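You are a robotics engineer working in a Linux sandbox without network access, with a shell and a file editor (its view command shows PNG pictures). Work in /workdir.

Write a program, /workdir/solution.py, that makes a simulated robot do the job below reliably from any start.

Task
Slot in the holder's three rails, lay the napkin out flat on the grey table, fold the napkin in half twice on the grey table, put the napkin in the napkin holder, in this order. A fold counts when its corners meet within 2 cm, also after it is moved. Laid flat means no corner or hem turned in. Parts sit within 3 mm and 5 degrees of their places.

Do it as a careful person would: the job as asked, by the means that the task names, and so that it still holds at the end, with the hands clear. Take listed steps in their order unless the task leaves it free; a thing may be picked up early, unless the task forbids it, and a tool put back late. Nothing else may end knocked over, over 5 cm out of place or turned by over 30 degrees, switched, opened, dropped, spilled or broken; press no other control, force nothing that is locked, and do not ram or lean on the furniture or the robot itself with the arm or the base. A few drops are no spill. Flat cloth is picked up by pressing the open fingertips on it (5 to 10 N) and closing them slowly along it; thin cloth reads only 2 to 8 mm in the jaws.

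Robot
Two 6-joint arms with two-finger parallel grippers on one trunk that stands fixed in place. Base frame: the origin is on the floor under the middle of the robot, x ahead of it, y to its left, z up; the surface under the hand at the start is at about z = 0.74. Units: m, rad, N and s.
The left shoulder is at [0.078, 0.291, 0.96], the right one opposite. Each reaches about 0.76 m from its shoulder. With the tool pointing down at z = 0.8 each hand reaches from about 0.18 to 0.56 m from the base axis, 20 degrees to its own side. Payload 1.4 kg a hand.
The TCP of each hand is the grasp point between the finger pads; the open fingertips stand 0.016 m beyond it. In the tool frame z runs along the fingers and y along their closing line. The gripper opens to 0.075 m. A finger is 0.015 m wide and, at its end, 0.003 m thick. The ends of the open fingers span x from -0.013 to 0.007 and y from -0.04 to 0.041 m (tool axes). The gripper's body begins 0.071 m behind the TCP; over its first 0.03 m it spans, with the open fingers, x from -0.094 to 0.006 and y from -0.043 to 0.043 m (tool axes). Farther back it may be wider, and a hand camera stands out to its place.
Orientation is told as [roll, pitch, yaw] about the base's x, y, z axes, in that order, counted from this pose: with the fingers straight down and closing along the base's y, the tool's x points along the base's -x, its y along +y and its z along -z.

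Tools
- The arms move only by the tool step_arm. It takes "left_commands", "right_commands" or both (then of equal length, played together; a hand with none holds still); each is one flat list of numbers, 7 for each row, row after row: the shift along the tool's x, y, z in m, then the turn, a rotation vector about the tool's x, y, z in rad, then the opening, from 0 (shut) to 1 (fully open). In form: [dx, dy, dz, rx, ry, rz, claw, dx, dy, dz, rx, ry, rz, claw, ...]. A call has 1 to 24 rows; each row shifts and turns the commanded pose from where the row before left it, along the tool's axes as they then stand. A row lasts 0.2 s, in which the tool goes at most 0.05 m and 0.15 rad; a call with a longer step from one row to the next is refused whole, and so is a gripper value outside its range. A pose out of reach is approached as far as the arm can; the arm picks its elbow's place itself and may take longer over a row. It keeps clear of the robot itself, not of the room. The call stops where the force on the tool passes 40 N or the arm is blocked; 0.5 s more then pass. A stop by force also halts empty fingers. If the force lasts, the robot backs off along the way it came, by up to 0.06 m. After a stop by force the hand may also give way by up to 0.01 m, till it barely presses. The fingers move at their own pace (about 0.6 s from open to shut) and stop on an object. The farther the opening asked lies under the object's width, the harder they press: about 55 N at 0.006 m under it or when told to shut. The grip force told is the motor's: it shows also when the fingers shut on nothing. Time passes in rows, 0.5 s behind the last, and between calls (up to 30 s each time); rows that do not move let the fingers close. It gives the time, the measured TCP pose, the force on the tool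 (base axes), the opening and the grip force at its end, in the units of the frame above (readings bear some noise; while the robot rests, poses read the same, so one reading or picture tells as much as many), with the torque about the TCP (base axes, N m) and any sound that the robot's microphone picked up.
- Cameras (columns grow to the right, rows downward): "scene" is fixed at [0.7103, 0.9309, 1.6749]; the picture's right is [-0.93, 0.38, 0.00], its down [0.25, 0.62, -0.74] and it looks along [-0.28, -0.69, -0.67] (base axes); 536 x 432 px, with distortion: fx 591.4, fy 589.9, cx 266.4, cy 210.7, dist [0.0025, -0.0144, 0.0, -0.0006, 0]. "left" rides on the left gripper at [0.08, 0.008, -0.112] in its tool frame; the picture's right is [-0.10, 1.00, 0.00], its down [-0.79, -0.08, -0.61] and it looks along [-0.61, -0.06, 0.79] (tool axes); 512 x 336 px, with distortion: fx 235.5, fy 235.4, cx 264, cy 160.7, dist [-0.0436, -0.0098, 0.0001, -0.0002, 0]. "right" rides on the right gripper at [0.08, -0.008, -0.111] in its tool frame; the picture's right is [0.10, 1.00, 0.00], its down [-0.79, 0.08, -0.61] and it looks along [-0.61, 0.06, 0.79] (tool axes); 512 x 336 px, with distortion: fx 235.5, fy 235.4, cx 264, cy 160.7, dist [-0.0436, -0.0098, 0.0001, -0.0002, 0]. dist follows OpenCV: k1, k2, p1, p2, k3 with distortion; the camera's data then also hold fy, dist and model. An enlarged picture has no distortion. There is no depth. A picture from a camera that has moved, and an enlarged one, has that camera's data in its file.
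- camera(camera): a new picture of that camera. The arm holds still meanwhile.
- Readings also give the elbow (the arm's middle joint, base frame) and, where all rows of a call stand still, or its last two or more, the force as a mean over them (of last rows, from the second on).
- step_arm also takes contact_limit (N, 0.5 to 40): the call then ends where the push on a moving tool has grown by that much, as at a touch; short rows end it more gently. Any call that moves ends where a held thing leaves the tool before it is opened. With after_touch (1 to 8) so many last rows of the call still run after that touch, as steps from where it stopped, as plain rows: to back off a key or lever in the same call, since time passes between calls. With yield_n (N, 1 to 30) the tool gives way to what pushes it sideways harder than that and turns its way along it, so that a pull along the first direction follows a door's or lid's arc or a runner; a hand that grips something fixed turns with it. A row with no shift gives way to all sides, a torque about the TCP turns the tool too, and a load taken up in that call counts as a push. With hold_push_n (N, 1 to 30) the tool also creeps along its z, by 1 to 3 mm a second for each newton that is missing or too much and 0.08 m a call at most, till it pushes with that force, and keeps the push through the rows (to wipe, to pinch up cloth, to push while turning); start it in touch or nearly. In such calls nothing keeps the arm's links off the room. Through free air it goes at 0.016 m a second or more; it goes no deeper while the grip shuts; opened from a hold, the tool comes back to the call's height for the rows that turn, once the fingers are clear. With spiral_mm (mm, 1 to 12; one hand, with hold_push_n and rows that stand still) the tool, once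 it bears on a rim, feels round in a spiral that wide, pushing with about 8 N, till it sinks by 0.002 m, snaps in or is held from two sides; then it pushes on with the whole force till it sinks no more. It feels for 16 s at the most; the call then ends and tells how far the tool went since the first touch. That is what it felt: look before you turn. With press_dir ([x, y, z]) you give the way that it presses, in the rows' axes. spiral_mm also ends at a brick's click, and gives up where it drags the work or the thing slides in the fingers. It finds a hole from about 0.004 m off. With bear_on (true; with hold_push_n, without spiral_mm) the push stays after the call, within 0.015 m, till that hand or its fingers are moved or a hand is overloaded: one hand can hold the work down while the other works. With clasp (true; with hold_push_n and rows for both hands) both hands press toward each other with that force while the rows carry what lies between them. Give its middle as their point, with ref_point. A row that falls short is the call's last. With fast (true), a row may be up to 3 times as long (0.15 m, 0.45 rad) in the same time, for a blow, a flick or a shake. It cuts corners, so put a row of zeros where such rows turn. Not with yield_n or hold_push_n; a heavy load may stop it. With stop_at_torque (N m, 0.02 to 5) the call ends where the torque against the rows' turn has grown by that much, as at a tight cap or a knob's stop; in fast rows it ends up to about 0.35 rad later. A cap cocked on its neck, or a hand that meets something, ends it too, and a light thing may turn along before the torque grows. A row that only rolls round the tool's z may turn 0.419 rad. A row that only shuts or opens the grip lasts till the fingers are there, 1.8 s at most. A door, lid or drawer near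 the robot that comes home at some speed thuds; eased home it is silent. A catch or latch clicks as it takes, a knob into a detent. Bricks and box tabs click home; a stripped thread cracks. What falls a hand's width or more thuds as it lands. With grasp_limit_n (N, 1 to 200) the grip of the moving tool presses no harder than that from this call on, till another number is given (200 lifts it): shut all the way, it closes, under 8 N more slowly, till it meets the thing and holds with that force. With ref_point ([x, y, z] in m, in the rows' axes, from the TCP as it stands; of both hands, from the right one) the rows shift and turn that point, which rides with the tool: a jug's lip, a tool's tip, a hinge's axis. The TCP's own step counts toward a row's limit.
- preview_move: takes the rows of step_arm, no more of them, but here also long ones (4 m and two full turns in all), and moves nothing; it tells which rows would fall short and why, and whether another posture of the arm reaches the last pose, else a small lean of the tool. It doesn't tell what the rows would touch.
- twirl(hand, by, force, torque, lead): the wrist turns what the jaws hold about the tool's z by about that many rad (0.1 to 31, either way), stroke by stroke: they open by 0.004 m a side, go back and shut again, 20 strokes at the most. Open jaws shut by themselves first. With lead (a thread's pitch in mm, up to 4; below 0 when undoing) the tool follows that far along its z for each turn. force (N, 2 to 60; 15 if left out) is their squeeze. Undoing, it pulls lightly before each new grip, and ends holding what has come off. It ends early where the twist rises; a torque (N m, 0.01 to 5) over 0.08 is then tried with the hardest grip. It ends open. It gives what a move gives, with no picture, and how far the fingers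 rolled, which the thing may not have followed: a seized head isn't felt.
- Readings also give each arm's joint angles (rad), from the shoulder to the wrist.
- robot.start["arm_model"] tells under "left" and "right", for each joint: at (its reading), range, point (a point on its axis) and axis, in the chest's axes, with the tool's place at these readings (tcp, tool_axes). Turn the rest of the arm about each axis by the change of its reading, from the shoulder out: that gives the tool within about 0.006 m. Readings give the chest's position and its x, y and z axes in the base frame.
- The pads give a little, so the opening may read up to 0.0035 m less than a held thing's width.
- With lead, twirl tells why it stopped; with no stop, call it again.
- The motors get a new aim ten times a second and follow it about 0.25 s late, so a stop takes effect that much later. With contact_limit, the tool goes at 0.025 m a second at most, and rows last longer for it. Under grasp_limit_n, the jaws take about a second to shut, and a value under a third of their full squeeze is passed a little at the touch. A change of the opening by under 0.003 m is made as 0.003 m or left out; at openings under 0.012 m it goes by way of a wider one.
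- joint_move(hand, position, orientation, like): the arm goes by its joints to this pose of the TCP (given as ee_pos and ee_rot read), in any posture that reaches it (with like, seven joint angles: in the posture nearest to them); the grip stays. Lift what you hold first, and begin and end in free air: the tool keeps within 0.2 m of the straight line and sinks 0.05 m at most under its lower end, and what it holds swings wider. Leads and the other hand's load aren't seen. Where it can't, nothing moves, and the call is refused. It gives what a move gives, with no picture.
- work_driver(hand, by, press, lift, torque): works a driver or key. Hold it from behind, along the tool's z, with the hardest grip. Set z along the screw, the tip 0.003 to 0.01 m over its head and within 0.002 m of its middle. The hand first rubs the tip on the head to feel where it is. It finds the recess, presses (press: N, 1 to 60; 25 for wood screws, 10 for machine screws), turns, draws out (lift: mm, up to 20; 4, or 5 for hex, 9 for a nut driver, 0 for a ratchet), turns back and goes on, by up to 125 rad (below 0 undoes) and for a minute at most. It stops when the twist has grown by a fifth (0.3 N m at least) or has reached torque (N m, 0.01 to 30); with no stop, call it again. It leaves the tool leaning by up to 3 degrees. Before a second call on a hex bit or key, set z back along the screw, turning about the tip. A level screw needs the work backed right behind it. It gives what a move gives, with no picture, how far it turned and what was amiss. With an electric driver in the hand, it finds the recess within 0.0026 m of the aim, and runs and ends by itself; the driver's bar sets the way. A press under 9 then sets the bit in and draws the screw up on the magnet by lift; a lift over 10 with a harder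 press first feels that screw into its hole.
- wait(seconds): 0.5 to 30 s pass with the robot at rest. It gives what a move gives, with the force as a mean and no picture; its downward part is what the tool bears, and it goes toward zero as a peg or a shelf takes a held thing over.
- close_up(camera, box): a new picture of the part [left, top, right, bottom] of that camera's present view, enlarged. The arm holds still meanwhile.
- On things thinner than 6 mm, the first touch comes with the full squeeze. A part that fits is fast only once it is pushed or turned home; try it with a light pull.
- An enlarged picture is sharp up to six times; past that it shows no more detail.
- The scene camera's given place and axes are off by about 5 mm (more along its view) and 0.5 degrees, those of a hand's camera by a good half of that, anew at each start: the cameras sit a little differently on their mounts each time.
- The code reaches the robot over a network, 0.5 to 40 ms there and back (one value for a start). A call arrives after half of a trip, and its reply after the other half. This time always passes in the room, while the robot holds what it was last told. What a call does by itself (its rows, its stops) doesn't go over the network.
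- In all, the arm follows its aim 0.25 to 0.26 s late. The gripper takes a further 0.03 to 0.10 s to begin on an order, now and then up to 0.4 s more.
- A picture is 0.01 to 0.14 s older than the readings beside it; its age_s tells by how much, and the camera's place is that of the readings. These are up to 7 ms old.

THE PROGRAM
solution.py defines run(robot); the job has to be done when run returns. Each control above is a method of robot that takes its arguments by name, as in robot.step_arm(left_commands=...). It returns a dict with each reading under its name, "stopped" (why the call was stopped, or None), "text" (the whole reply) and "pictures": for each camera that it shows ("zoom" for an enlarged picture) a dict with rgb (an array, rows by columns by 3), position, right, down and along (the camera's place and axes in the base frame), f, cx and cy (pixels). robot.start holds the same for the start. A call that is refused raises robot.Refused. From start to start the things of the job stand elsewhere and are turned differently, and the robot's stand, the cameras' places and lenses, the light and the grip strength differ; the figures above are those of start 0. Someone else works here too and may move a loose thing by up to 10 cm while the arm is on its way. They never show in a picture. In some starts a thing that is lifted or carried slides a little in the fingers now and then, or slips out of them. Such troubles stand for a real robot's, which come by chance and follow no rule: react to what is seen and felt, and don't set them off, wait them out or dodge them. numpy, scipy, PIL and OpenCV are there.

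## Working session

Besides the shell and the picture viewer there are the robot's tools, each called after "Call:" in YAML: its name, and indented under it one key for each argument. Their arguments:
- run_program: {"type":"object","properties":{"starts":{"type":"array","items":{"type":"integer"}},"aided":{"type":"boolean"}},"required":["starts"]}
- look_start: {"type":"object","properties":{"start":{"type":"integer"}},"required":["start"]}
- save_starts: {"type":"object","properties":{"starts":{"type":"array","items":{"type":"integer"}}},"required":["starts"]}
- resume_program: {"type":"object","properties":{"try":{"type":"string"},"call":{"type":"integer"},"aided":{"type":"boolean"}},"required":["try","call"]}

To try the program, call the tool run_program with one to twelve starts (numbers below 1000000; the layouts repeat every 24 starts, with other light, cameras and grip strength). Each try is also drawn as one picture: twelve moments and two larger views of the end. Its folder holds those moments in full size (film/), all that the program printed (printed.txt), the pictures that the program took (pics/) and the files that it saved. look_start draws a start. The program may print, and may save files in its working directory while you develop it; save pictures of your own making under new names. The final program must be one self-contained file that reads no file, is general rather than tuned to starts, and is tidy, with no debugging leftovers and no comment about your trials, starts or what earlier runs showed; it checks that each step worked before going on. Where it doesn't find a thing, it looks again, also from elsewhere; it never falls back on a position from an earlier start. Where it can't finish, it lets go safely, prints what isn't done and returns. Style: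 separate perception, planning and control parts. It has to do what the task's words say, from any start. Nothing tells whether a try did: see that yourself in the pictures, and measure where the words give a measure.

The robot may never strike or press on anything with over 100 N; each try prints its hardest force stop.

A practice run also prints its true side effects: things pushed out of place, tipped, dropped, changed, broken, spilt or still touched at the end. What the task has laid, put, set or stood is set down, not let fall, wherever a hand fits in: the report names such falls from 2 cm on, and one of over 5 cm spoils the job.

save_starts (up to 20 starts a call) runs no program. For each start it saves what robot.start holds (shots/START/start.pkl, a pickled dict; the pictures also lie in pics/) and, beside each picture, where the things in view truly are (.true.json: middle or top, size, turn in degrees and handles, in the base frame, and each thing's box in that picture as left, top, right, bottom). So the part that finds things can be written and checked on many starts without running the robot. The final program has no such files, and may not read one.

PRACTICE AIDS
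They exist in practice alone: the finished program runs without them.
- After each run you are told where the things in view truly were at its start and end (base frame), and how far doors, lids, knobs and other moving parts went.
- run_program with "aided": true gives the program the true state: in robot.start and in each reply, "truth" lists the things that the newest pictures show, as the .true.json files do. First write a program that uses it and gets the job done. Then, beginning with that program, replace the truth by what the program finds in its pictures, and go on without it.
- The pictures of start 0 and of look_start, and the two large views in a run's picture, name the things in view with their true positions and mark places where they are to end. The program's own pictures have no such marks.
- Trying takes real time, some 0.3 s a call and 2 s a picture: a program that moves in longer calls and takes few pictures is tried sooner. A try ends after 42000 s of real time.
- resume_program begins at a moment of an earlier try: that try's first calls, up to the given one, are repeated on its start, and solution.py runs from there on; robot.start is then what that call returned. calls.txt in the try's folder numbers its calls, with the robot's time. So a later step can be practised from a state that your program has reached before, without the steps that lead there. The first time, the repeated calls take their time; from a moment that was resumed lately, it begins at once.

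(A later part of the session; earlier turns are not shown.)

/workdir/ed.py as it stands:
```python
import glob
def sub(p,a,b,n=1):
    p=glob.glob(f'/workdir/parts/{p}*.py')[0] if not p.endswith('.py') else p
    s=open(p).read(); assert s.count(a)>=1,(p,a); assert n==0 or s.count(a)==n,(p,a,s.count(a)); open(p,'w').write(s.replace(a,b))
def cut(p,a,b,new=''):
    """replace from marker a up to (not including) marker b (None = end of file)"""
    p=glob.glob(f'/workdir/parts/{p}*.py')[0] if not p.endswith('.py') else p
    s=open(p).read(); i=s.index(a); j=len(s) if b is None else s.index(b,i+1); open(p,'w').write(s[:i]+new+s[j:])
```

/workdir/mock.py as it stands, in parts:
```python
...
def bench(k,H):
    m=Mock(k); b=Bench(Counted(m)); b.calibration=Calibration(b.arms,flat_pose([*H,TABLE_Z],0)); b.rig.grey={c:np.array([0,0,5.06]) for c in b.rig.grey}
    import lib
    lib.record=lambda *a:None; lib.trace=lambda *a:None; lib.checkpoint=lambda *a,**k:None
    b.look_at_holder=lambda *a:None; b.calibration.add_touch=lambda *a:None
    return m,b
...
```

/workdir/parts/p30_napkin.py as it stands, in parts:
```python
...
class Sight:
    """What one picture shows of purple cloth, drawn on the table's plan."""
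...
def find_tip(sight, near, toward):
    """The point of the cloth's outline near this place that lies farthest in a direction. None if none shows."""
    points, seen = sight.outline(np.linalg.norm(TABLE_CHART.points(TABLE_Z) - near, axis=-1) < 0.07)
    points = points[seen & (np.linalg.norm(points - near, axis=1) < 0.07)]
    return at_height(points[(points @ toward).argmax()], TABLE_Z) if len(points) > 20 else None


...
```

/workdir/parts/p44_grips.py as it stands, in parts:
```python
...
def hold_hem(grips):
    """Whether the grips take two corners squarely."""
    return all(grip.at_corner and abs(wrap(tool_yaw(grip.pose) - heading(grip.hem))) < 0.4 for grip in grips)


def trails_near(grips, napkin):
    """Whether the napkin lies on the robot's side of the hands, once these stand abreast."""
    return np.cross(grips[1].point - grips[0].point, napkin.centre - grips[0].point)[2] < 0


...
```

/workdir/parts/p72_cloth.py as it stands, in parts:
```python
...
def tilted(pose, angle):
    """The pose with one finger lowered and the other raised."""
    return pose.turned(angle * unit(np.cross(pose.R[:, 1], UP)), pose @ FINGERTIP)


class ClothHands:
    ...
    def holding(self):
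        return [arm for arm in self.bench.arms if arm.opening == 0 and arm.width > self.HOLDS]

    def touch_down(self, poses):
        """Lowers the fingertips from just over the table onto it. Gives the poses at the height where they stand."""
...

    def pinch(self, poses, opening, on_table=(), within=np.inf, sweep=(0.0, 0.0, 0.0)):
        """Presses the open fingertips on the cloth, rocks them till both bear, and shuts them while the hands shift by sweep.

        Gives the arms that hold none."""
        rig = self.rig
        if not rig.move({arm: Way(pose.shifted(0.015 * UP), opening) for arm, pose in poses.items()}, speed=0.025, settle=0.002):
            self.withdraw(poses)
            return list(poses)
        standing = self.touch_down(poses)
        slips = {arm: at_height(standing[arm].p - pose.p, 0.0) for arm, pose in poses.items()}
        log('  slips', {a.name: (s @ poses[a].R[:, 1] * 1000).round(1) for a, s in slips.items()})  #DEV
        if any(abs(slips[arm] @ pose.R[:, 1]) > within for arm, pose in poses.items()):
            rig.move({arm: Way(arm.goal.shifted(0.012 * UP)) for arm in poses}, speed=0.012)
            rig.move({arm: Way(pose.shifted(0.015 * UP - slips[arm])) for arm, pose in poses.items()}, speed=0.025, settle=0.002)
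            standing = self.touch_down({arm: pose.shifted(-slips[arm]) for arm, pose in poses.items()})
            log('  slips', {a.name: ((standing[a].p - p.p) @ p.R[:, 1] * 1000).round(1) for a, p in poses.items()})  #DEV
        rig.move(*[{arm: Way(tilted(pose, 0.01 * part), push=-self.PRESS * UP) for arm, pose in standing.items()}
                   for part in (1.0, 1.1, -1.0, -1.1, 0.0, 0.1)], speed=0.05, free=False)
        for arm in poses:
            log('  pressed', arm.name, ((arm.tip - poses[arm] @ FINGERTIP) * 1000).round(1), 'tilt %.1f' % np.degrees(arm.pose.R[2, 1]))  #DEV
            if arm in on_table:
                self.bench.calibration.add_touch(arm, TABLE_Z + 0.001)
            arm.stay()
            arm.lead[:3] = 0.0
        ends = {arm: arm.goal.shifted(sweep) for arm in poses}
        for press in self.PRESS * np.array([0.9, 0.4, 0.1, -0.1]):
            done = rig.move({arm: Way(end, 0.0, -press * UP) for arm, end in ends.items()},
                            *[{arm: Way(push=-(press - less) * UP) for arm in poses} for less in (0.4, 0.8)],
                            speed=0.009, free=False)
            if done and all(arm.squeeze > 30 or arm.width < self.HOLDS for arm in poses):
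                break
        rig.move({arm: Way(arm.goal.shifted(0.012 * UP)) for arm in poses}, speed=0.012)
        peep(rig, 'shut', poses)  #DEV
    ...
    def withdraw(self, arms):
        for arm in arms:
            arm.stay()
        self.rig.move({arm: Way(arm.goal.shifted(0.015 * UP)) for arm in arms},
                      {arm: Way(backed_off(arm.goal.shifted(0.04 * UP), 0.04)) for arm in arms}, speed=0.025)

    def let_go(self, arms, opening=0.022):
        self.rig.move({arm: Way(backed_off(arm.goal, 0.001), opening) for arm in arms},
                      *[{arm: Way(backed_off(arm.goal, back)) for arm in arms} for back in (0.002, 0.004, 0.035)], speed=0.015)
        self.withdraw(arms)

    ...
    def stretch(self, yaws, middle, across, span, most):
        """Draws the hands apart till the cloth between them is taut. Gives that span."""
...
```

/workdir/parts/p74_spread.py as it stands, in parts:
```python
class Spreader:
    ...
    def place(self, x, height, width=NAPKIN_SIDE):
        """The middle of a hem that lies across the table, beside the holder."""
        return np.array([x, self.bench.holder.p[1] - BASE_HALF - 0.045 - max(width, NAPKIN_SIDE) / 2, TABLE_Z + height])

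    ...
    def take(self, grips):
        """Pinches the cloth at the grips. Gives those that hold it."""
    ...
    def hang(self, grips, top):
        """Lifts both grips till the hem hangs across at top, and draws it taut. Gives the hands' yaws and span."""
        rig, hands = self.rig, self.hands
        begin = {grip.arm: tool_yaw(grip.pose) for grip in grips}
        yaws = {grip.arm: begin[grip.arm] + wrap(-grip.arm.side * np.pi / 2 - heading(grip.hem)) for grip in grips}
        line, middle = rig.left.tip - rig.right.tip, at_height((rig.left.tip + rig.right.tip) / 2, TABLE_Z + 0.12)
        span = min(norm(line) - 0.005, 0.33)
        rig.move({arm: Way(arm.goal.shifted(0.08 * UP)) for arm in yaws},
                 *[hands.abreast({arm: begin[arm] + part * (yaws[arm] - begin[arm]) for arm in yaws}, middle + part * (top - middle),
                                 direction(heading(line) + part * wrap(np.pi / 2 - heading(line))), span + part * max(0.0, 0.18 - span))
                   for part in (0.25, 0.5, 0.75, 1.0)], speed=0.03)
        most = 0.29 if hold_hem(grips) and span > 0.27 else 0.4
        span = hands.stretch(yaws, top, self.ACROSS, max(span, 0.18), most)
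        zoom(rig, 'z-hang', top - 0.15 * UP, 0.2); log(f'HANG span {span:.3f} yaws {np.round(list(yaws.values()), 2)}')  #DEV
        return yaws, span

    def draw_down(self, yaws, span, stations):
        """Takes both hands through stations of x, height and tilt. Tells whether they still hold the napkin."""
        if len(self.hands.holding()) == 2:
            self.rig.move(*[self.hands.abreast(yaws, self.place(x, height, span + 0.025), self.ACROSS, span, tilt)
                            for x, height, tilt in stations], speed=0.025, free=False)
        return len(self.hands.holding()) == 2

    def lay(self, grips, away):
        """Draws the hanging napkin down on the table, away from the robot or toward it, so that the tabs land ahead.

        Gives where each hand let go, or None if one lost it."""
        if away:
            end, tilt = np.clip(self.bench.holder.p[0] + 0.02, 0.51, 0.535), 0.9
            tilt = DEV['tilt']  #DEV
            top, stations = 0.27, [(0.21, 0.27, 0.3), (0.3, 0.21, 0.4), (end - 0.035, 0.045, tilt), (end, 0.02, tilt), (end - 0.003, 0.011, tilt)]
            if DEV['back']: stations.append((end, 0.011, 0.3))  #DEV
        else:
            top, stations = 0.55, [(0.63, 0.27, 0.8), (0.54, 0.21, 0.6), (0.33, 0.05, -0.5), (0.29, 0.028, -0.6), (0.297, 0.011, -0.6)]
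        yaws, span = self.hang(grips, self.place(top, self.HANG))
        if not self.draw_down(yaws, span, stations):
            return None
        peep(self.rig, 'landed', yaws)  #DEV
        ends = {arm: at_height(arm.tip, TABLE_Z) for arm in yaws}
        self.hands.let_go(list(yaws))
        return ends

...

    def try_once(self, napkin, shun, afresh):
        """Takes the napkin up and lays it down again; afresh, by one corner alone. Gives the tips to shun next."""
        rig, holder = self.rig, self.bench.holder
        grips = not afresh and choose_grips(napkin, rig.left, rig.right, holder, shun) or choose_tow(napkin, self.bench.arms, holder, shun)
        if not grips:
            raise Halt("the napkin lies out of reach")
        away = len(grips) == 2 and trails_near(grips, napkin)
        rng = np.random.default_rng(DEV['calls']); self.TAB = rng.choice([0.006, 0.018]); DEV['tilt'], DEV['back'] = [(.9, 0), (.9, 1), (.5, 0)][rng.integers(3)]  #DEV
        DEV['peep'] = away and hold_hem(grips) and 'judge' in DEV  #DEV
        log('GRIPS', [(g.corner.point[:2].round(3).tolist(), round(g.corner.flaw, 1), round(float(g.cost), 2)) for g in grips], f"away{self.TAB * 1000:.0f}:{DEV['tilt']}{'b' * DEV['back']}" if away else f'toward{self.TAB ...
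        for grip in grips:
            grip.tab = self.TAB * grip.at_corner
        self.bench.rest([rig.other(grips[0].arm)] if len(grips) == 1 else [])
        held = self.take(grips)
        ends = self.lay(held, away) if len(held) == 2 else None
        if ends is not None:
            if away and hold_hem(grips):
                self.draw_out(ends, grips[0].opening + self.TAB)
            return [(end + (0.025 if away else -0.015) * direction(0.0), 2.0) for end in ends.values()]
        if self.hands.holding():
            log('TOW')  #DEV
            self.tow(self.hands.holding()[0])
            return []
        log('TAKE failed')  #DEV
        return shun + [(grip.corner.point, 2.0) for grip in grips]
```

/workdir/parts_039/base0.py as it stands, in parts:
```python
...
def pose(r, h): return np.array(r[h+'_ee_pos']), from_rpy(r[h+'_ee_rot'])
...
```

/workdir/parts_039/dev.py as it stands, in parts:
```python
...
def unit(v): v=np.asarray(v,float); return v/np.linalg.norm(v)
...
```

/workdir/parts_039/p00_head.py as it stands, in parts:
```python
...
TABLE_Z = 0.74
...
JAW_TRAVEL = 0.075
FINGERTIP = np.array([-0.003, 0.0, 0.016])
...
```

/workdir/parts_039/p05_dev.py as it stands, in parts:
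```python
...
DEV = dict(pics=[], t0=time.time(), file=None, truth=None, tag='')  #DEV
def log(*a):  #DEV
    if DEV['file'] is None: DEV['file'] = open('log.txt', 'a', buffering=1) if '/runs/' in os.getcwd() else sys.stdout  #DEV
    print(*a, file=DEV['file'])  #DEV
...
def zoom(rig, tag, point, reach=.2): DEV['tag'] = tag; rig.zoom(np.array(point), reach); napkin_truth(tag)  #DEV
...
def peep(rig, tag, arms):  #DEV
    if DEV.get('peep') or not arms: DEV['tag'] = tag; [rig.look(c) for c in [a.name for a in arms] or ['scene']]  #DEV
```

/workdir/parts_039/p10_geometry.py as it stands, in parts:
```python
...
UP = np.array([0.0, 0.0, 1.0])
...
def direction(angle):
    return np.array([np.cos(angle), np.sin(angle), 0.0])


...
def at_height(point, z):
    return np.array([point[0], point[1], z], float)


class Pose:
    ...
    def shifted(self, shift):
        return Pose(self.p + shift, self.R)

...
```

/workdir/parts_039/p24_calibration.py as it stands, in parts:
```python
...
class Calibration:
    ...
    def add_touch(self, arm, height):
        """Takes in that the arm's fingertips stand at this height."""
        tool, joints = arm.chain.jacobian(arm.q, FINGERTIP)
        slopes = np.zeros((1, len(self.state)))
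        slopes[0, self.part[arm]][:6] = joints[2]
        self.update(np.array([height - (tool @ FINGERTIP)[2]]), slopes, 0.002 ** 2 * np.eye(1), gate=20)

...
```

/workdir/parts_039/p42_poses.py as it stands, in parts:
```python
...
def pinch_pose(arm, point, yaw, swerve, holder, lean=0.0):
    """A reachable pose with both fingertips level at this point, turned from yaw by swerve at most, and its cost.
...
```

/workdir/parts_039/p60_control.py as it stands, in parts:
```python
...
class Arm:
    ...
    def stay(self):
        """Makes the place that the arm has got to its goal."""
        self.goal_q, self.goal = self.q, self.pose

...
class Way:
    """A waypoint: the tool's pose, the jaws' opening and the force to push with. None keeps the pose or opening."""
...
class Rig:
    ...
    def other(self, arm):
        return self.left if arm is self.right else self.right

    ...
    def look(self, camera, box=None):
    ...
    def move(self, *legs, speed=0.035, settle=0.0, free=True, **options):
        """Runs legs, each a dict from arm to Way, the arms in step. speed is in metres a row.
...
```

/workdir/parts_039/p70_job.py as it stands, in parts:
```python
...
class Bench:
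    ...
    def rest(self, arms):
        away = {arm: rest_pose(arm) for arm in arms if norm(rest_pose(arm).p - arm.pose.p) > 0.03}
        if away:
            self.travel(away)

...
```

View /workdir/view/a.png

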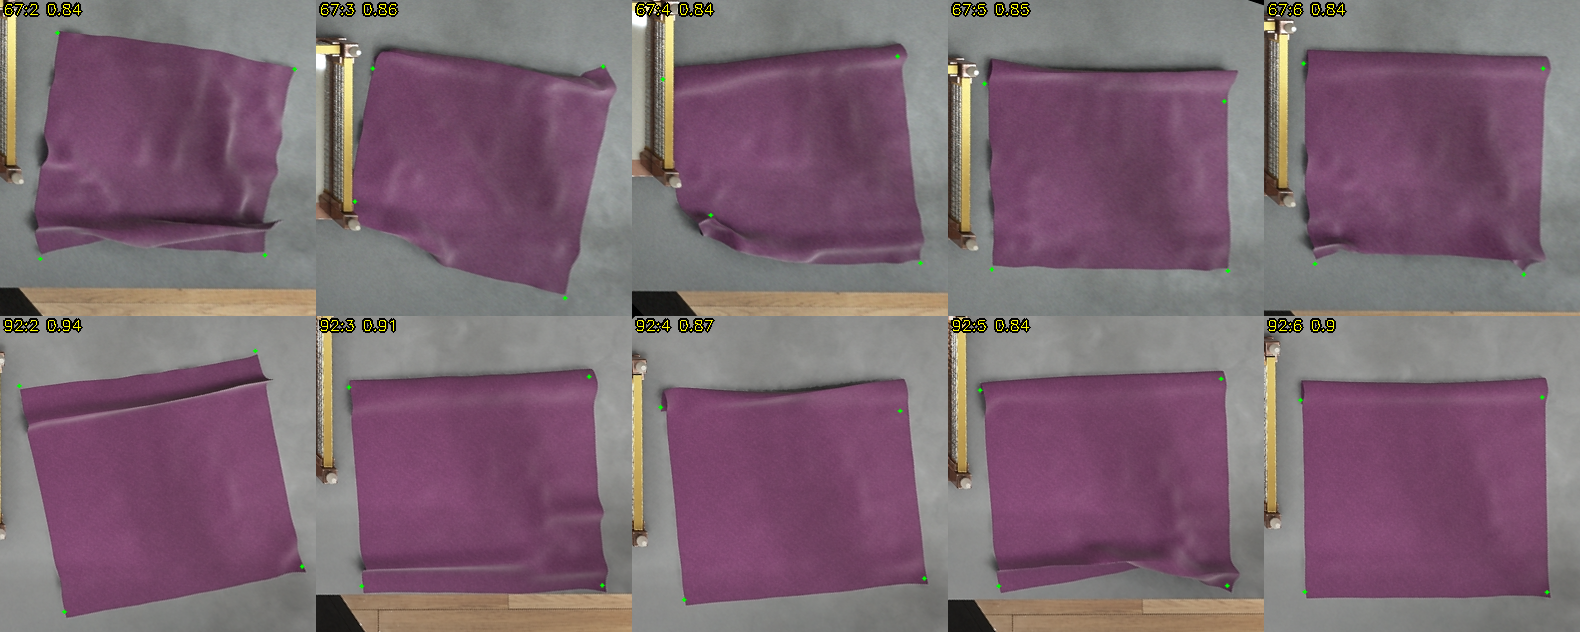

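```bash
cd /workdir; sed -n '/def let_go/,/staticmethod/p' parts_039/p72*; cat parts/p60*
```

```text
    def let_go(self, arms, opening=0.04):
        self.rig.move({arm: Way(arm.goal.shifted(0.001 * UP), opening) for arm in arms},
                      *[{arm: Way(arm.goal.shifted(rise * UP)) for arm in arms} for rise in (0.002, 0.004)], speed=0.025)
        self.withdraw(arms)

    def draw_out(self, poses, ways, opening):
        """Sets the fingertips down at these leaning poses and opens them, while each leading finger draws the cloth along its way."""
        standing, legs = self.touch_down(poses), []
        for part in np.linspace(0.0, 1.0, 7):
            width = min(2 * part, 1.0) * opening
            legs.append({arm: Way(pose.shifted(part * ways[arm] - width / 2 * pose.R[:, 1] * np.sign(pose.R[:, 1] @ ways[arm])),
                                  width if part else None, -4.0 * UP) for arm, pose in standing.items()})
        self.rig.move(*legs, speed=0.012, free=False)
        peep(self.rig, 'smoothed', poses)  #DEV
        self.withdraw(poses)

    @staticmethod


# =============================================================================
# Control: the arms
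# =============================================================================

class Halt(Exception):
    """A step that cannot be finished."""


class Arm:
    """One arm's readings and commands.

    goal is where the tool is meant to be. The pose that the robot is told, aim, leads it by
    what the joints' friction takes, and by what a wanted push on the work takes."""

    BEHIND = np.array([-10, -27, -13, -16, -15, -18]) * 1e-3
    AHEAD = np.array([10, 20, 15, 13, 15, 18]) * 1e-3
    PLAY = np.array([3.2, 1.1, 0.0, 1.6, 2.5, 3.7]) * 1e-3
    STIFFNESS = np.array([80.0, 80.0, 80.0, 10.0, 10.0, 10.0])

    def __init__(self, name, start):
        self.name, self.side = name, 1 if name == "left" else -1
        chest = Pose(start["chest position"], np.array(start["chest axes"]).T)
        self.told = self.chain = Chain(start["arm_model"][name], chest)
        tool = Pose(start[name + "_ee_pos"], Rotation.from_euler("xyz", start[name + "_ee_rot"]).as_matrix() @ FINGERS_DOWN)
        self.told_mount = self.mount = tool.inverse() @ View(start["pictures"][name]).pose
        self.opening, self.lead = JAW_TRAVEL, np.zeros(6)
        self.read(start)
        self.restart()

    def read(self, reply):
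        self.motors = np.array(reply[self.name + "_joint angles"])[Chain.MOVING]
        self.width = reply[self.name + "_gripper_width"]
        self.squeeze = reply[self.name + "_gripper_force"]

    def read_camera(self, camera):
        """Takes the joint angles from the pose that is told with a picture."""
        tool, slopes = self.told.jacobian(self.motors)
        error = tool.error_to(camera @ self.told_mount.inverse())
        self.motors = self.motors + np.linalg.lstsq(slopes, error, rcond=1e-3)[0]

    def calibrate(self, offsets, mount):
        self.chain = self.told.offset_by(offsets)
        self.mount = self.told_mount.turned(mount[3:]).shifted(mount[:3])
        self.goal = self.chain.forward(self.goal_q)

    @property
    def q(self):
        return self.motors - self.PLAY * np.clip(self.lead / self.AHEAD, -1, 1)

    @property
    def pose(self):
        return self.chain.forward(self.q)

    def restart(self):
        """Takes the command to lie where the arm is."""
        self.aim_q, self.lead, self.push = self.motors, np.zeros(6), np.zeros(3)
        self.stay()

    def stay(self):
        """Makes the place that the arm has got to its goal."""
        self.goal_q, self.goal = self.q, self.pose

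    def advance(self, q, push):
        """Moves the goal on to these joint angles, and gives the aim that brings the arm there."""
        self.lead = np.clip(self.lead + 5 * (q - self.goal_q), self.BEHIND, self.AHEAD)
        (self.goal, slopes), self.goal_q, self.push = self.chain.jacobian(q), q, push
        return q + self.lead + slopes[:3].T @ push / self.STIFFNESS

    def stand_free(self):
        """Takes in that the arm stands in free air: the robot's command lies no farther off than friction allows."""
        self.aim_q = self.q + np.clip(self.aim_q - self.q, 1.6 * self.BEHIND, 1.6 * self.AHEAD)

    def trim(self):
        """The aim that takes out what is left of the error in free air."""
        error = self.goal_q - self.q
        lag = np.clip(self.aim_q - self.q, 1.6 * self.BEHIND, 1.6 * self.AHEAD)
        lead = np.where(error > 0, np.maximum(lag, 0.8 * self.AHEAD), np.minimum(lag, 0.8 * self.BEHIND))
        self.lead = np.where(np.abs(error) > 0.0015, lead, lag - error)
        return self.goal_q + self.lead

    @property
    def tip(self):
        return self.pose @ FINGERTIP

    @property
    def miss(self):
        return self.goal @ FINGERTIP - self.tip


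class Way:
    """A waypoint: the tool's pose, the jaws' opening and the force to push with. None keeps the pose or opening."""

    def __init__(self, pose=None, opening=None, push=(0.0, 0.0, 0.0), swing=False):
        self.pose, self.opening, self.push, self.swing = pose, opening, np.array(push, float), swing


class Rig:
    """The robot's arms and cameras."""

    def __init__(self, robot):
        self.robot = robot
        self.arms = {name: Arm(name, robot.start) for name in HANDS}
        self.left, self.right = self.arms["left"], self.arms["right"]
        self.grey = {name: View(picture).grey for name, picture in robot.start["pictures"].items()}
        self.scene = View(robot.start["pictures"]["scene"])
        self.reply = robot.start

    def other(self, arm):
        return self.left if arm is self.right else self.right

    def read(self, reply):
        self.reply = reply
        for arm in self.arms.values():
            arm.read(reply)

    def look(self, camera, box=None):
        if box is None:
            reply = self.robot.camera(camera=camera)
        else:
            reply = self.robot.close_up(camera=camera, box=[int(v) for v in box])
        picture = reply["pictures"][camera if box is None else "zoom"]
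        view = View(picture, self.grey[camera])
        if camera in self.arms:
            arm = self.arms[camera]
            arm.read_camera(view.pose)
            view.pose = arm.pose @ arm.mount
            view.mark_fingers(arm.pose, arm.width)
        for arm in self.arms.values():
            if arm.name != camera:
                view.mark_balls(arm.chain.body(arm.q))
        record(self, camera, picture, reply, view)  #DEV
        return view

    def zoom(self, point, reach):
        """An enlarged picture from the scene camera of the level square that reaches so far round the point."""
        pixels = self.scene.project(point + reach * np.array([[x, y, 0.0] for x in (-1, 1) for y in (-1, 1)]))
        low = np.clip(pixels.min(axis=0), 0, self.scene.size - 41)
        return self.look("scene", np.r_[low, np.clip(pixels.max(axis=0), low + 40, self.scene.size - 1)])

    def move(self, *legs, speed=0.035, settle=0.0, free=True, **options):
        """Runs legs, each a dict from arm to Way, the arms in step. speed is in metres a row.

        With settle, it corrects the end till it is that near. A move in free air that falls short
        is tried once more. Tells whether it ran to its end."""
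        tracks = {arm: [] for arm in self.arms.values() if any(arm in leg for leg in legs)}
        for number, leg in enumerate(legs):
            count = max(self.rows_for(arm, way, speed) for arm, way in leg.items())
            parts = np.arange(1, count + 1) / count
            if number == len(legs) - 1 and count > 1:
                parts = np.r_[parts[:-1], 1 - 0.3 / count, 1.0]
            for arm, track in tracks.items():
                track += self.track(arm, leg.get(arm, Way(push=arm.push)), parts)
        ends = {arm: Way(arm.goal, arm.opening) for arm in tracks}
        done = self.play(tracks, **options)
        if free and not done and not self.reply["stopped"]:
            done = self.move(ends, speed=speed, free=False)
        if done and settle:
            self.settle(list(tracks), settle)
        return done

    def go(self, arm, pose=None, opening=None, push=(0.0, 0.0, 0.0), swing=False, **options):
        return self.move({arm: Way(pose, opening, push, swing)}, **options)

    def settle(self, arms, within, tries=3):
        for _ in range(tries):
            off = [arm for arm in arms if norm(arm.miss) > within or arm.goal.gap(arm.pose)[1] > 8 * within]
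            if not off:
                return
            self.play({arm: [(arm.trim(), arm.opening)] for arm in off})

    @staticmethod
    def rows_for(arm, way, speed):
        q = arm.goal_q if way.pose is None else arm.chain.solve(way.pose, None if way.swing else arm.goal_q)[0]
        shift, turn = arm.goal.gap(arm.chain.forward(q))
        turn = max(turn, np.abs(q - arm.goal_q).max() * (1.0 if way.swing else 0.5))
        jaws = 0.0 if way.opening is None else abs(way.opening - arm.opening)
        return int(np.ceil(max(shift / speed, turn / min(0.13, 6 * speed), norm(way.push - arm.push) / 4,
                               jaws / speed if speed < 0.01 else 0.0, 0.5)))

    @staticmethod
    def track(arm, way, parts):
        """The aims and openings of one leg: straight, or by the joints if it is a swing."""
        begin, begin_q, push, opening = arm.goal, arm.goal_q, arm.push, arm.opening
        end = begin if way.pose is None else way.pose
        end_q = arm.chain.solve(end)[0] if way.swing else None
        arm.opening = opening if way.opening is None else float(np.clip(way.opening, 0, JAW_TRAVEL))
        rows = []
        for part in parts:
            if way.swing:
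                q = begin_q + part * (end_q - begin_q)
            else:
                q = arm.chain.solve(begin.toward(end, part), arm.goal_q)[0]
                if part == 1 and norm(arm.chain.forward(q) @ FINGERTIP - end @ FINGERTIP) > .004: log('UNREACHED', arm.name, end.p, arm.chain.forward(q).gap(end))  #DEV
            rows.append((arm.advance(q, push + part * (way.push - push)), opening + part * (arm.opening - opening)))
        return rows

    def play(self, tracks, **options):
        """Sends tracks of (aim, opening) as rows that keep to the robot's limits."""
        rows = {arm: [] for arm in tracks}
        last = {arm: arm.aim_q for arm in tracks}
        for aims in zip(*tracks.values()):
            gaps = [arm.told.forward(last[arm]).gap(arm.told.forward(q)) for arm, (q, _) in zip(tracks, aims)]
            count = int(np.ceil(max(max(shift / 0.047, turn / 0.143, 0.5) for shift, turn in gaps)))
            for arm, (q, opening) in zip(tracks, aims):
                for before, after in zip(np.linspace(last[arm], q, count + 1), np.linspace(last[arm], q, count + 1)[1:]):
                    step = arm.told.forward(before).inverse() @ arm.told.forward(after)
                    rows[arm].append((after, [*step.p, *rotvec(step.R), opening / JAW_TRAVEL]))
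                last[arm] = q
        for first in range(0, len(next(iter(rows.values()))), 24):
            chunks = {arm: rows[arm][first:first + 24] for arm in rows}
            self.read(self.robot.step_arm(**{arm.name + "_commands": [float(v) for _, row in chunk for v in row]
                                             for arm, chunk in chunks.items()}, **options))
            for arm, chunk in chunks.items():
                arm.aim_q = chunk[-1][0]
            trace(self, chunks)  #DEV
            if self.reply["stopped"]:
                for arm in chunks:
                    arm.restart()
                return False
            short = [arm for arm in chunks if arm.name + " hand out of reach" in self.reply["text"]]
            if short:
                for arm in chunks:
                    self.resync(arm)
                return False
        return True

    def resync(self, arm):
        """Sets the robot's command to where the arm is, after rows that fell short."""
        arm.restart()
        try:
            self.read(self.robot.joint_move(hand=arm.name, position=self.reply[arm.name + "_ee_pos"],
                                            orientation=self.reply[arm.name + "_ee_rot"],
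                                            like=self.reply[arm.name + "_joint angles"]))
            log('  RESYNC', arm.name, ((arm.aim_q - arm.motors) * 1000).round(), self.reply['time_s'], self.reply['text'][:200] if self.reply['stopped'] else '')  #DEV
        except self.robot.Refused:
            log('  RESYNC refused')  #DEV
            arm.stay()
```

```bash
cd /workdir; cp -r parts parts_043; cat > /tmp/e.py <<'EOF'
from ed import *
cut('p72','    def let_go(self','    @staticmethod\n    def abreast','''    def let_go(self, arms, opening=0.04):
        self.rig.move({arm: Way(arm.goal.shifted(0.001 * UP), opening) for arm in arms},
                      *[{arm: Way(arm.goal.shifted(rise * UP)) for arm in arms} for rise in (0.002, 0.004)], speed=0.025)
        self.withdraw(arms)

    def smooth(self, poses, opening, ahead):
        """Presses the fingertips on the cloth and opens them wide, the one ahead drawing it taut."""
        self.rig.move({arm: Way(pose.shifted(0.035 * UP), opening) for arm, pose in poses.items()}, speed=0.02, settle=0.003)
        self.rig.move({arm: Way(pose.shifted(0.015 * UP)) for arm, pose in poses.items()}, speed=0.02)
        standing = self.touch_down(poses)
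        self.rock(standing)
        peep(self.rig, 'pressed', poses)  #DEV
        log('  slips', {a.name: ((a.tip - p @ FINGERTIP) * 1000).round(1).tolist() for a, p in poses.items()})  #DEV
        self.rig.move({arm: Way(arm.goal.shifted((JAW_TRAVEL - opening) / 2 * ahead), JAW_TRAVEL, -0.8 * self.PRESS * UP) for arm in poses},
                      speed=0.009, free=False)
        peep(self.rig, 'drawn', poses)  #DEV
        self.withdraw(poses)

''')
cut('p72','        rig.move(*[{arm: Way(tilted(pose, 0.01 * part)','        ends = {arm: arm.goal.shifted(sweep)','''        self.rock(standing, on_table)
''')
sub('p72','    def pinch(self','''    def rock(self, standing, on_table=()):
        """Presses the standing fingertips down, and rocks them till both bear."""
        self.rig.move(*[{arm: Way(tilted(pose, 0.01 * part), push=-self.PRESS * UP) for arm, pose in standing.items()}
                        for part in (1.0, 1.1, -1.0, -1.1, 0.0, 0.1)], speed=0.05, free=False)
        for arm in standing:
            log('  pressed', arm.name, ((arm.tip - standing[arm] @ FINGERTIP) * 1000).round(1), 'tilt %.1f' % np.degrees(arm.pose.R[2, 1]))  #DEV
            if arm in on_table:
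                self.bench.calibration.add_touch(arm, TABLE_Z + 0.001)
            arm.stay()
            arm.lead[:3] = 0.0

    def pinch(self''')
sub('p72','"""Presses the open fingertips on the cloth, rocks them till both bear, and shuts them while the hands shift by sweep.','"""Presses the open fingertips on the cloth, and shuts them while the hands shift by sweep.')
cut('p74','    def lay(self','    def try_once','''    def lay(self, grips, sense):
        """Draws the hanging napkin down on the table, away from the robot (sense 1) or toward it (-1).

        Gives where each hand let go, or None if one lost it."""
        if sense > 0:
            top, first, last = 0.27, (0.255, 0.315, 0.0), (0.555, 0.015, 0.3)
        else:
            top, first, last = 0.55, (0.6, 0.3, 0.6), (0.305, 0.015, -0.3)
        last = (last[0], last[1], sense * DEV['tilt'])  #DEV
        yaws, span = self.hang(grips, self.place(top, self.HANG))
        if not self.draw_down(yaws, span, np.linspace(first, last, 6)):
            return None
        peep(self.rig, 'landed', yaws)  #DEV
        ends = {arm: at_height(arm.tip, TABLE_Z) for arm in yaws}
        self.hands.let_go(list(yaws))
        return ends

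    def flatten(self, ends, ahead):
        """Smooths out the pleat that the pinches left at these ends of the hem ahead."""
        holder, opening, poses = self.bench.holder, 0.045, {}
        for arm, end in ends.items():
            DEV['tag'] = 'tab'  #DEV
            corner = find_tip(Sight(self.rig.look(arm.name), TABLE_Z + 0.002), end + 0.02 * ahead, unit(ahead + 0.6 * arm.side * self.ACROSS))
            log('  tab', arm.name, corner is not None and ((corner - end) * 1000).round())  #DEV
            if corner is not None:
                point = corner - (0.009 + opening / 2) * ahead - 0.025 * arm.side * self.ACROSS
                poses[arm] = pinch_pose(arm, point, -arm.side * np.pi / 2, 0.27, holder)[0]
        poses = {arm: pose for arm, pose in poses.items() if pose is not None}
        log('FIX', [arm.name for arm in poses])  #DEV
        if poses:
            self.hands.smooth(poses, opening, ahead)

''')
cut('p74','        away = len(grips) == 2','        if self.hands.holding():','''        sense = 1 if len(grips) == 2 and trails_near(grips, napkin) else -1
        rng = np.random.default_rng(DEV['calls']); op = rng.choice([0.05, 0.066]); DEV['tilt'] = rng.choice([0.1, 0.4])  #DEV
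        for grip in grips: grip.opening = op  #DEV
        DEV['peep'] = len(grips) == 2 and hold_hem(grips) and 'judge' in DEV  #DEV
        log('GRIPS', [(g.corner.point[:2].round(3).tolist(), round(g.corner.flaw, 1), round(float(g.cost), 2)) for g in grips], f"{'away' if sense > 0 else 'toward'}{op * 1000:.0f}:{DEV['tilt']}")  #DEV
        self.bench.rest([rig.other(grips[0].arm)] if len(grips) == 1 else [])
        held = self.take(grips)
        ends = self.lay(held, sense) if len(held) == 2 else None
        if ends is not None:
            ahead = sense * direction(0.0)
            for _ in range(2 * all(grip.at_corner for grip in grips)):
                zoom(self.rig, 'z-let', self.place(0.44, 0.0), 0.22)  #DEV
                self.flatten(ends, ahead)
            return [(end + 0.02 * ahead, 2.0) for end in ends.values()]
''')
sub('p74','''        most = 0.29 if hold_hem(grips) and span > 0.27 else 0.4
        span = hands.stretch(yaws, top, self.ACROSS, max(span, 0.18), most)''','''        span = hands.stretch(yaws, top, self.ACROSS, max(span, 0.18), 0.4)''')
EOF
python /tmp/e.py 2>&1 || PYTHONPATH=/workdir python /tmp/e.py; grep -n "let_go\|\.tab\|TAB\|sweep" parts/p7* parts/p9*; cat parts/p78*; cat mock.py | head -60
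```

```text
parts/p70_job.py:10:    TRAVEL_Z = TABLE_Z + 0.11
parts/p70_job.py:25:        return TABLE_CHART.points(TABLE_Z)[..., 1] > self.holder.p[1] + BASE_HALF
parts/p72_cloth.py:42:                self.bench.calibration.add_touch(arm, TABLE_Z + 0.001)
parts/p72_cloth.py:46:    def pinch(self, poses, opening, on_table=(), within=np.inf, sweep=(0.0, 0.0, 0.0)):
parts/p72_cloth.py:47:        """Presses the open fingertips on the cloth, and shuts them while the hands shift by sweep.
parts/p72_cloth.py:63:        ends = {arm: arm.goal.shifted(sweep) for arm in poses}
parts/p72_cloth.py:87:    def let_go(self, arms, opening=0.04):
parts/p74_spread.py:6:    HANG, NEAR, TAB = 0.33, 0.27, 0.014
parts/p74_spread.py:34:        return np.array([x, self.bench.holder.p[1] - BASE_HALF - 0.045 - max(width, NAPKIN_SIDE) / 2, TABLE_Z + height])
parts/p74_spread.py:42:            region = np.linalg.norm(TABLE_CHART.points(TABLE_Z) - grip.point, axis=-1) < 0.06
parts/p74_spread.py:71:        self.rig.go(arm, arm.goal.shifted(max(0.0, TABLE_Z + 0.1 - arm.tip[2]) * UP))
parts/p74_spread.py:75:        self.hands.let_go([arm], 0.04)
parts/p74_spread.py:82:        line, middle = rig.left.tip - rig.right.tip, at_height((rig.left.tip + rig.right.tip) / 2, TABLE_Z + 0.12)
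parts/p74_spread.py:112:        ends = {arm: at_height(arm.tip, TABLE_Z) for arm in yaws}
parts/p74_spread.py:113:        self.hands.let_go(list(yaws))
parts/p74_spread.py:121:            corner = find_tip(Sight(self.rig.look(arm.name), TABLE_Z + 0.002), end + 0.02 * ahead, unit(ahead + 0.6 * arm.side * self.ACROSS))
parts/p76_rails.py:10:    ON_TABLE = np.array([0.015, 0.01, 0.002, 0.005, 0.005, 0.05])
parts/p76_rails.py:54:        floor = TABLE_Z + on_holder * (BASE_TOP + 0.005 * (half is RAIL_HALF))
parts/p76_rails.py:59:                and (half is LYING_HALF or fit_rail(view, rail, self.ON_TABLE) is not None)]
parts/p76_rails.py:103:    def grasp(self, arm, rail, grip, half, slack=ON_TABLE):
parts/p76_rails.py:159:        offer = tip_pose([0.42, 0.03, TABLE_Z + 0.09], tool_axes(0.0, (0.0, -np.pi / 4)))
parts/p76_rails.py:163:        if giver.width > 0.015 and self.grasp(taker, held, RAIL_GRIP, RAIL_HALF, self.ON_TABLE * [0, 1, 1, 1, 1, 1]):
parts/p78_fold.py:29:        seen = self.look_over(arm, sheet, tool_yaw(pose), TABLE_Z + (0.001 if sheet.half[1] > 0.12 else 0.008))
parts/p78_fold.py:102:        half = flat_pose([0.415, min(holder.p[1] - 0.34, -0.14), TABLE_Z], -0.55)
parts/p78_fold.py:107:        crease = flat_pose([0.34, min(holder.p[1] - 0.27, -0.05), TABLE_Z], 0.0)
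parts/p78_fold.py:115:        """Pins the folded napkin with one finger, bite inside the crease, and sweeps the crease up to it with the other."""
parts/p78_fold.py:121:        return not self.hands.pinch({arm: pose}, opening, within=0.003, sweep=opening / 2 * inward)
parts/p78_fold.py:127:        sheet = self.look_over(arm, sheet, sheet.frame.yaw - np.pi / 2, TABLE_Z + 0.012)
parts/p90_run.py:21:        bench.rig.go(arm, arm.goal.shifted((TABLE_Z + 0.01 - arm.tip[2]) * UP), speed=0.01, free=False)
parts/p90_run.py:22:        hands.let_go([arm])


class Folder:
    """Folds the napkin in half: pinches up its middle line, lifts that, and lays both halves down behind it."""

    TILT = 0.6
    HALF = NAPKIN_SIDE / 2 - 0.001

    def __init__(self, bench):
        self.bench, self.rig, self.hands = bench, bench.rig, ClothHands(bench)

    def look_over(self, arm, sheet, yaw, z):
        """The sheet, which stands so high, as this arm's camera sees it from above. None if it is not there."""
        pose = view_pose(arm, sheet.frame.p - (sheet.half[1] - 0.08) * direction(yaw), yaw, 0.3, 0.25)
        if pose is None:
            return sheet
        self.bench.travel({arm: pose}, JAW_TRAVEL)
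        DEV['tag'] = 'over'  #DEV
        points = sheet.outline_in(Sight(self.rig.look(arm.name), z))
        seen = sheet.fitted(points) if len(points) > 150 else None
        if seen: log('  over', arm.name, len(points), ((sheet.frame.inverse() @ seen.frame).p * 1000).round(1), round(seen.frame.yaw - sheet.frame.yaw, 3), (seen.half * 2000).round())  #DEV
        return seen if seen is not None and norm(seen.frame.p - sheet.frame.p) < 0.04 else None

    def find_middle(self, arm, sheet, pose):
        """Where the middle line ends on this arm's side: it looks at both corners, with the hand standing as in pose.

        The sheet's x runs across the middle line. Gives None if it sees neither corner."""
        side, found = np.sign((sheet.frame.inverse() @ pose.p)[1]), []
        seen = self.look_over(arm, sheet, tool_yaw(pose), TABLE_Z + (0.001 if sheet.half[1] > 0.12 else 0.008))
        if seen is None or sheet.half[1] < 0.12:
            return seen and seen.at(0, side)
        for end in (-1, 1):
            hovers = (arm.chain.solve(pose.shifted(end * run * sheet.frame.R[:, 0] + 0.06 * UP))[0] for run in (0.13, 0.1, 0.07))
            hover = next((arm.chain.forward(q) for q in hovers if arm.chain.off_stand(q) > 0.02), None)
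            if hover is not None:
                self.bench.travel({arm: hover}, JAW_TRAVEL)
                DEV['tag'] = 'corner'  #DEV
                points = seen.outline_in(Sight(self.rig.look(arm.name)))
                points = points[np.linalg.norm(points - seen.at(end, side), axis=1) < 0.1]
                if len(points) > 70:
                    found.append(seen.fitted(points, 1e-4).at(end, side) - end * self.HALF * seen.frame.R[:, 0])
                log('  corner', arm.name, end, len(points), ((found[-1] - sheet.at(0, side)) @ sheet.frame.R * 1000).round(1) if found else '')  #DEV
        return np.mean(found, axis=0) if found else None

    def lay(self, arms, crease, bite, over=0.025):
        """Lifts the pinched line till the hems hang clear by over, and draws it down to the pose crease, whose x points at the hems.

        bite is how far the cloth reaches up between the fingers."""
        rig, free = self.rig, self.HALF - bite
        across = heading(arms[0].tip - arms[1].tip) + np.pi / 2 if len(arms) == 2 else heading(arms[0].pose.R[:, 1])
        line = flat_pose(np.mean([arm.tip for arm in arms], axis=0), crease.yaw + wrap(across - crease.yaw, np.pi))
        holds = {arm: line.inverse() @ arm.pose for arm in arms}

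        def station(back, height, tilt):
            return crease @ Pose([bite + back, 0.0, height], rot([0.0, -tilt * self.TILT, 0.0]))

        def legs(frames):
            return [{arm: Way(frame @ hold) for arm, hold in holds.items()} for frame in frames]

        high, top = line.shifted((free + over + 0.005) * UP), station(free + 0.045, free + 0.015, 0.6)
        rig.move(*legs([high] + [high.toward(top.shifted(over * UP), part) for part in (0.25, 0.5, 0.75, 1.0)]), speed=0.02)
        zoom(rig, 'z-lifted', top.p - 0.04 * UP); log('  widths', [a.width for a in arms])  #DEV
        rig.move(*legs([top, station(free - 0.025, free - 0.025, 0.6), station(0.012, 0.025, 1.0), station(-0.003, 0.012, 1.0)]),
                 speed=0.015, settle=0.003)
        zoom(rig, 'z-laid', crease @ [0.08, 0, 0]); log('  widths', [a.width for a in arms])  #DEV
        rig.move({arm: Way(opening=0.018) for arm in arms},
                 *legs([station(-0.007, 0.012, 1.0), station(-bite - 0.01, 0.022, 1.0), station(-bite - 0.01, 0.08, 0.4)]), speed=0.012)

    def fold(self, sheet, crease, insets, opening, least):
        """Folds the sheet across its x, so that the crease lies at this pose. Jaws that hold all its layers read least or more.

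        Tells whether it got hold of the sheet."""
        rig, holder = self.rig, self.bench.holder
        ends = sorted((sheet.at(0, side) for side in (-1, 1)), key=lambda end: end[0] - end[1])
        insets = dict(zip((rig.left, rig.right), (inset * unit(sheet.frame.p - end) for inset, end in zip(insets, ends))))
        poses = plan_line({arm: end + inset for end, (arm, inset) in zip(ends, insets.items())}, holder)
        if poses is None:
            log('FOLD no plan')  #DEV
            return False
        for arm, pose in poses.items():
            self.bench.rest([rig.other(arm)])
            middle = self.find_middle(arm, sheet, pose)
            if middle is None:
                log('FOLD no middle')  #DEV
                return False
            poses[arm] = tip_pose(middle + insets[arm], pose.R)
        log('FOLD', {a.name: (p @ FINGERTIP).round(3).tolist() + [round(tool_yaw(p), 2), round(float(np.arccos(-p.R[2, 2])), 2)] for a, p in poses.items()})  #DEV
        self.bench.travel({arm: backed_off(pose) for arm, pose in poses.items()}, opening)
        for _ in range(3):
            self.hands.pinch(poses, opening, within=0.0025)
            if all(arm.width >= least for arm in poses):
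                zoom(rig, 'z-pinched', sheet.frame.p)  #DEV
                self.lay(list(poses), crease, opening / 2)
                return True
            self.hands.unpinch(poses, opening)
            zoom(rig, 'z-unpinched', sheet.frame.p)  #DEV
        return False

    def fold_twice(self, sheet):
        """Gives the quarter, with its x pointing from the last crease to the hems. None if a fold did not come out right."""
        bench, holder = self.bench, self.bench.holder
        half = flat_pose([0.415, min(holder.p[1] - 0.34, -0.14), TABLE_Z], -0.55)
        if not self.fold(sheet, half @ Pose([-self.HALF / 2, 0.0, 0.0]), (0.018, 0.018), 0.056, ClothHands.HOLDS):
            return None
        sheet = bench.check_sheet(half.p, HALVED)
        checkpoint(bench, f'fold1_{DEV["calls"]}'); fold_truth('FOLD1')  #DEV
        crease = flat_pose([0.34, min(holder.p[1] - 0.27, -0.05), TABLE_Z], 0.0)
        if sheet is None or not self.fold(sheet, crease, (0.02, 0.04), 0.074, 0.0021):
            return None
        sheet = bench.check_sheet(crease @ [self.HALF / 2, 0.0, 0.0], QUARTERED)
        checkpoint(bench, f'fold2_{DEV["calls"]}'); fold_truth('FOLD2')  #DEV
        return sheet

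    def take_crease(self, arm, crease, bite):
        """Pins the folded napkin with one finger, bite inside the crease, and sweeps the crease up to it with the other."""
        opening, inward = bite + 0.016, crease.R[:, 0]
        pose = pinch_pose(arm, crease.p + (bite - opening / 2) * inward, crease.yaw - np.pi / 2, 0.0, self.bench.holder)[0]
        if pose is None:
            return False
        self.bench.travel({arm: backed_off(pose)}, opening)
        return not self.hands.pinch({arm: pose}, opening, within=0.003, sweep=opening / 2 * inward)

    def put_in_holder(self, sheet):
        """Carries the quarter by its crease and lays it in the holder. Tells whether it lies there, still folded."""
        bench, arm = self.bench, self.rig.left
        bench.look_at_holder(arm)
        sheet = self.look_over(arm, sheet, sheet.frame.yaw - np.pi / 2, TABLE_Z + 0.012)
        if sheet is None or not self.take_crease(arm, flat_pose(sheet.at(-1, 0), sheet.frame.yaw), 0.048):
            return False
        zoom(self.rig, 'z-taken', sheet.frame.p)  #DEV
        self.lay([arm], bench.holder @ Pose([-0.095, 0.0, BASE_TOP]), 0.04, over=0.06)
        sheet = bench.check_sheet(bench.holder @ [0.0, 0.0, BASE_TOP], QUARTERED)
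        checkpoint(bench, f'put_{DEV["calls"]}'); fold_truth('PUT')  #DEV
        return sheet is not None and np.abs(bench.holder.inverse() @ sheet.frame.p)[:2].max() < 0.03
from lib import *
class Mock:
    class Refused(Exception): pass
    def __init__(s,k):
        s.start,_=shot(k); s.arms={h:Arm(h,s.start) for h in HANDS}; s.q={h:a.motors for h,a in s.arms.items()}; s.cmd={h:a.pose for h,a in s.arms.items()}; s.w={h:.075 for h in HANDS}; s.t=0; s.poly=None; s.mingap=1; s.minstand=1
    def reply(s):
        r=dict(s.start); r.update(time_s=s.t,stopped=None,text='')
        for h in HANDS: r[h+'_joint angles']=np.insert(s.q[h],2,0).tolist(); r[h+'_gripper_width']=max(s.w[h],.0025); r[h+'_gripper_force']=50.*(s.w[h]==0)
        return r
    def step_arm(s,left_commands=None,right_commands=None,**kw):
        rows={h:np.reshape(c,(-1,7)) for h,c in zip(HANDS,(left_commands,right_commands)) if c is not None}
        for i in range(len(next(iter(rows.values())))):
            for h,R in rows.items():
                r=R[i]; assert norm(r[:3])<=.05 and norm(r[3:6])<=.15 and 0<=r[6]<=1,r
                s.cmd[h]=s.cmd[h]@Pose(r[:3],rot(r[3:6])); q=s.arms[h].told.solve(s.cmd[h],s.q[h])[0]
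                s.q[h]=q-np.clip(q-s.q[h],Arm.BEHIND,Arm.AHEAD); s.w[h]=r[6]*.075
            s.t+=.2; s.mingap=min(s.mingap,arms_apart({s.arms[h]:s.q[h] for h in HANDS})); s.minstand=min([s.minstand]+[s.arms[h].told.off_stand(s.q[h]) for h in HANDS])
        s.t+=.5; return s.reply()
    def draw(s,pic):
        v=View(pic,np.zeros(3)); im=np.full(pic['rgb'].shape,150,np.uint8)
        if s.poly is not None:
            P=np.vstack([np.linspace(a,b,20) for a,b in zip(s.poly,np.roll(s.poly,-1,0))]); cv2.fillPoly(im,[(v.project(P)*16).astype(np.int32)],(150,70,130),cv2.LINE_AA,4)
        pic['rgb']=im; return pic
    def camera(s,camera):
        pic=dict(s.start['pictures'][camera])
        if camera in HANDS:
            c=s.arms[camera].told.forward(s.q[camera])@s.arms[camera].told_mount; pic.update(position=c.p,right=c.R[:,0],down=c.R[:,1],along=c.R[:,2])
        return dict(pictures={camera:s.draw(pic)})
    def close_up(s,camera,box):
        pic=s.camera(camera)['pictures'][camera]; H,W=pic['rgb'].shape[:2]; l,t,r,b=box; assert 0<=l<r<=W and 0<=t<b<=H,box
        z=min(W/(r-l),H/(b-t)); pic.update(f=pic['f']*z,fy=pic['f']*z,cx=(pic['cx']-(l+r)/2)*z+W/2,cy=(pic['cy']-(t+b)/2)*z+H/2,dist=np.zeros(5))
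        return dict(pictures={'zoom':s.draw(pic)})
def bench(k,H):
    m=Mock(k); b=Bench(Counted(m)); b.calibration=Calibration(b.arms,flat_pose([*H,TABLE_Z],0)); b.rig.grey={c:np.array([0,0,5.06]) for c in b.rig.grey}
    import lib
    lib.record=lambda *a:None; lib.trace=lambda *a:None; lib.checkpoint=lambda *a,**k:None
    b.look_at_holder=lambda *a:None; b.calibration.add_touch=lambda *a:None
    return m,b
def rect(frame,half): return np.array([frame@[u*half[0],v*half[1],0] for u,v in((-1,-1),(1,-1),(1,1),(-1,1))])
if __name__=='__main__':
  for H in ((.54,.255),(.49,.105),(.44,.155)):
    m,b=bench(0,H); sp=Spreader(b); m.poly=rect(flat_pose(sp.place(.39,0),0),SPREAD); b.rest(b.arms)
    do=sp.draw_out
    def do2(e,p): m.poly=rect(flat_pose(sp.place(list(e.values())[0][0]-.145,0),0),SPREAD); do(e,p)
    sp.draw_out=do2
    for x in (.555,.225):
        n=b.survey(sp.place(.435,0)); print(sp.try_once(n,[(sp.place(x,0)+[0,s*.165,0],5) for s in (-1,1)],False),m.t,m.mingap,m.minstand)
    sp.try_once(n,[],True); m.poly=rect(flat_pose(sp.place(.44,0),0),SPREAD)
    sheet=sp.lay_flat(); f=Folder(b); lay=f.lay; halves=[HALVED[::-1],QUARTERED,QUARTERED]
    def lay2(arms,crease,*a,**k): lay(arms,crease,*a,**k); m.poly=rect(crease@Pose([.082,0,0]),halves.pop(0))
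    f.lay=lay2; q=f.fold_twice(sheet); print(m.t,m.mingap,m.minstand); print(f.put_in_holder(q),m.t,m.mingap,m.minstand); stand_clear(b)
```

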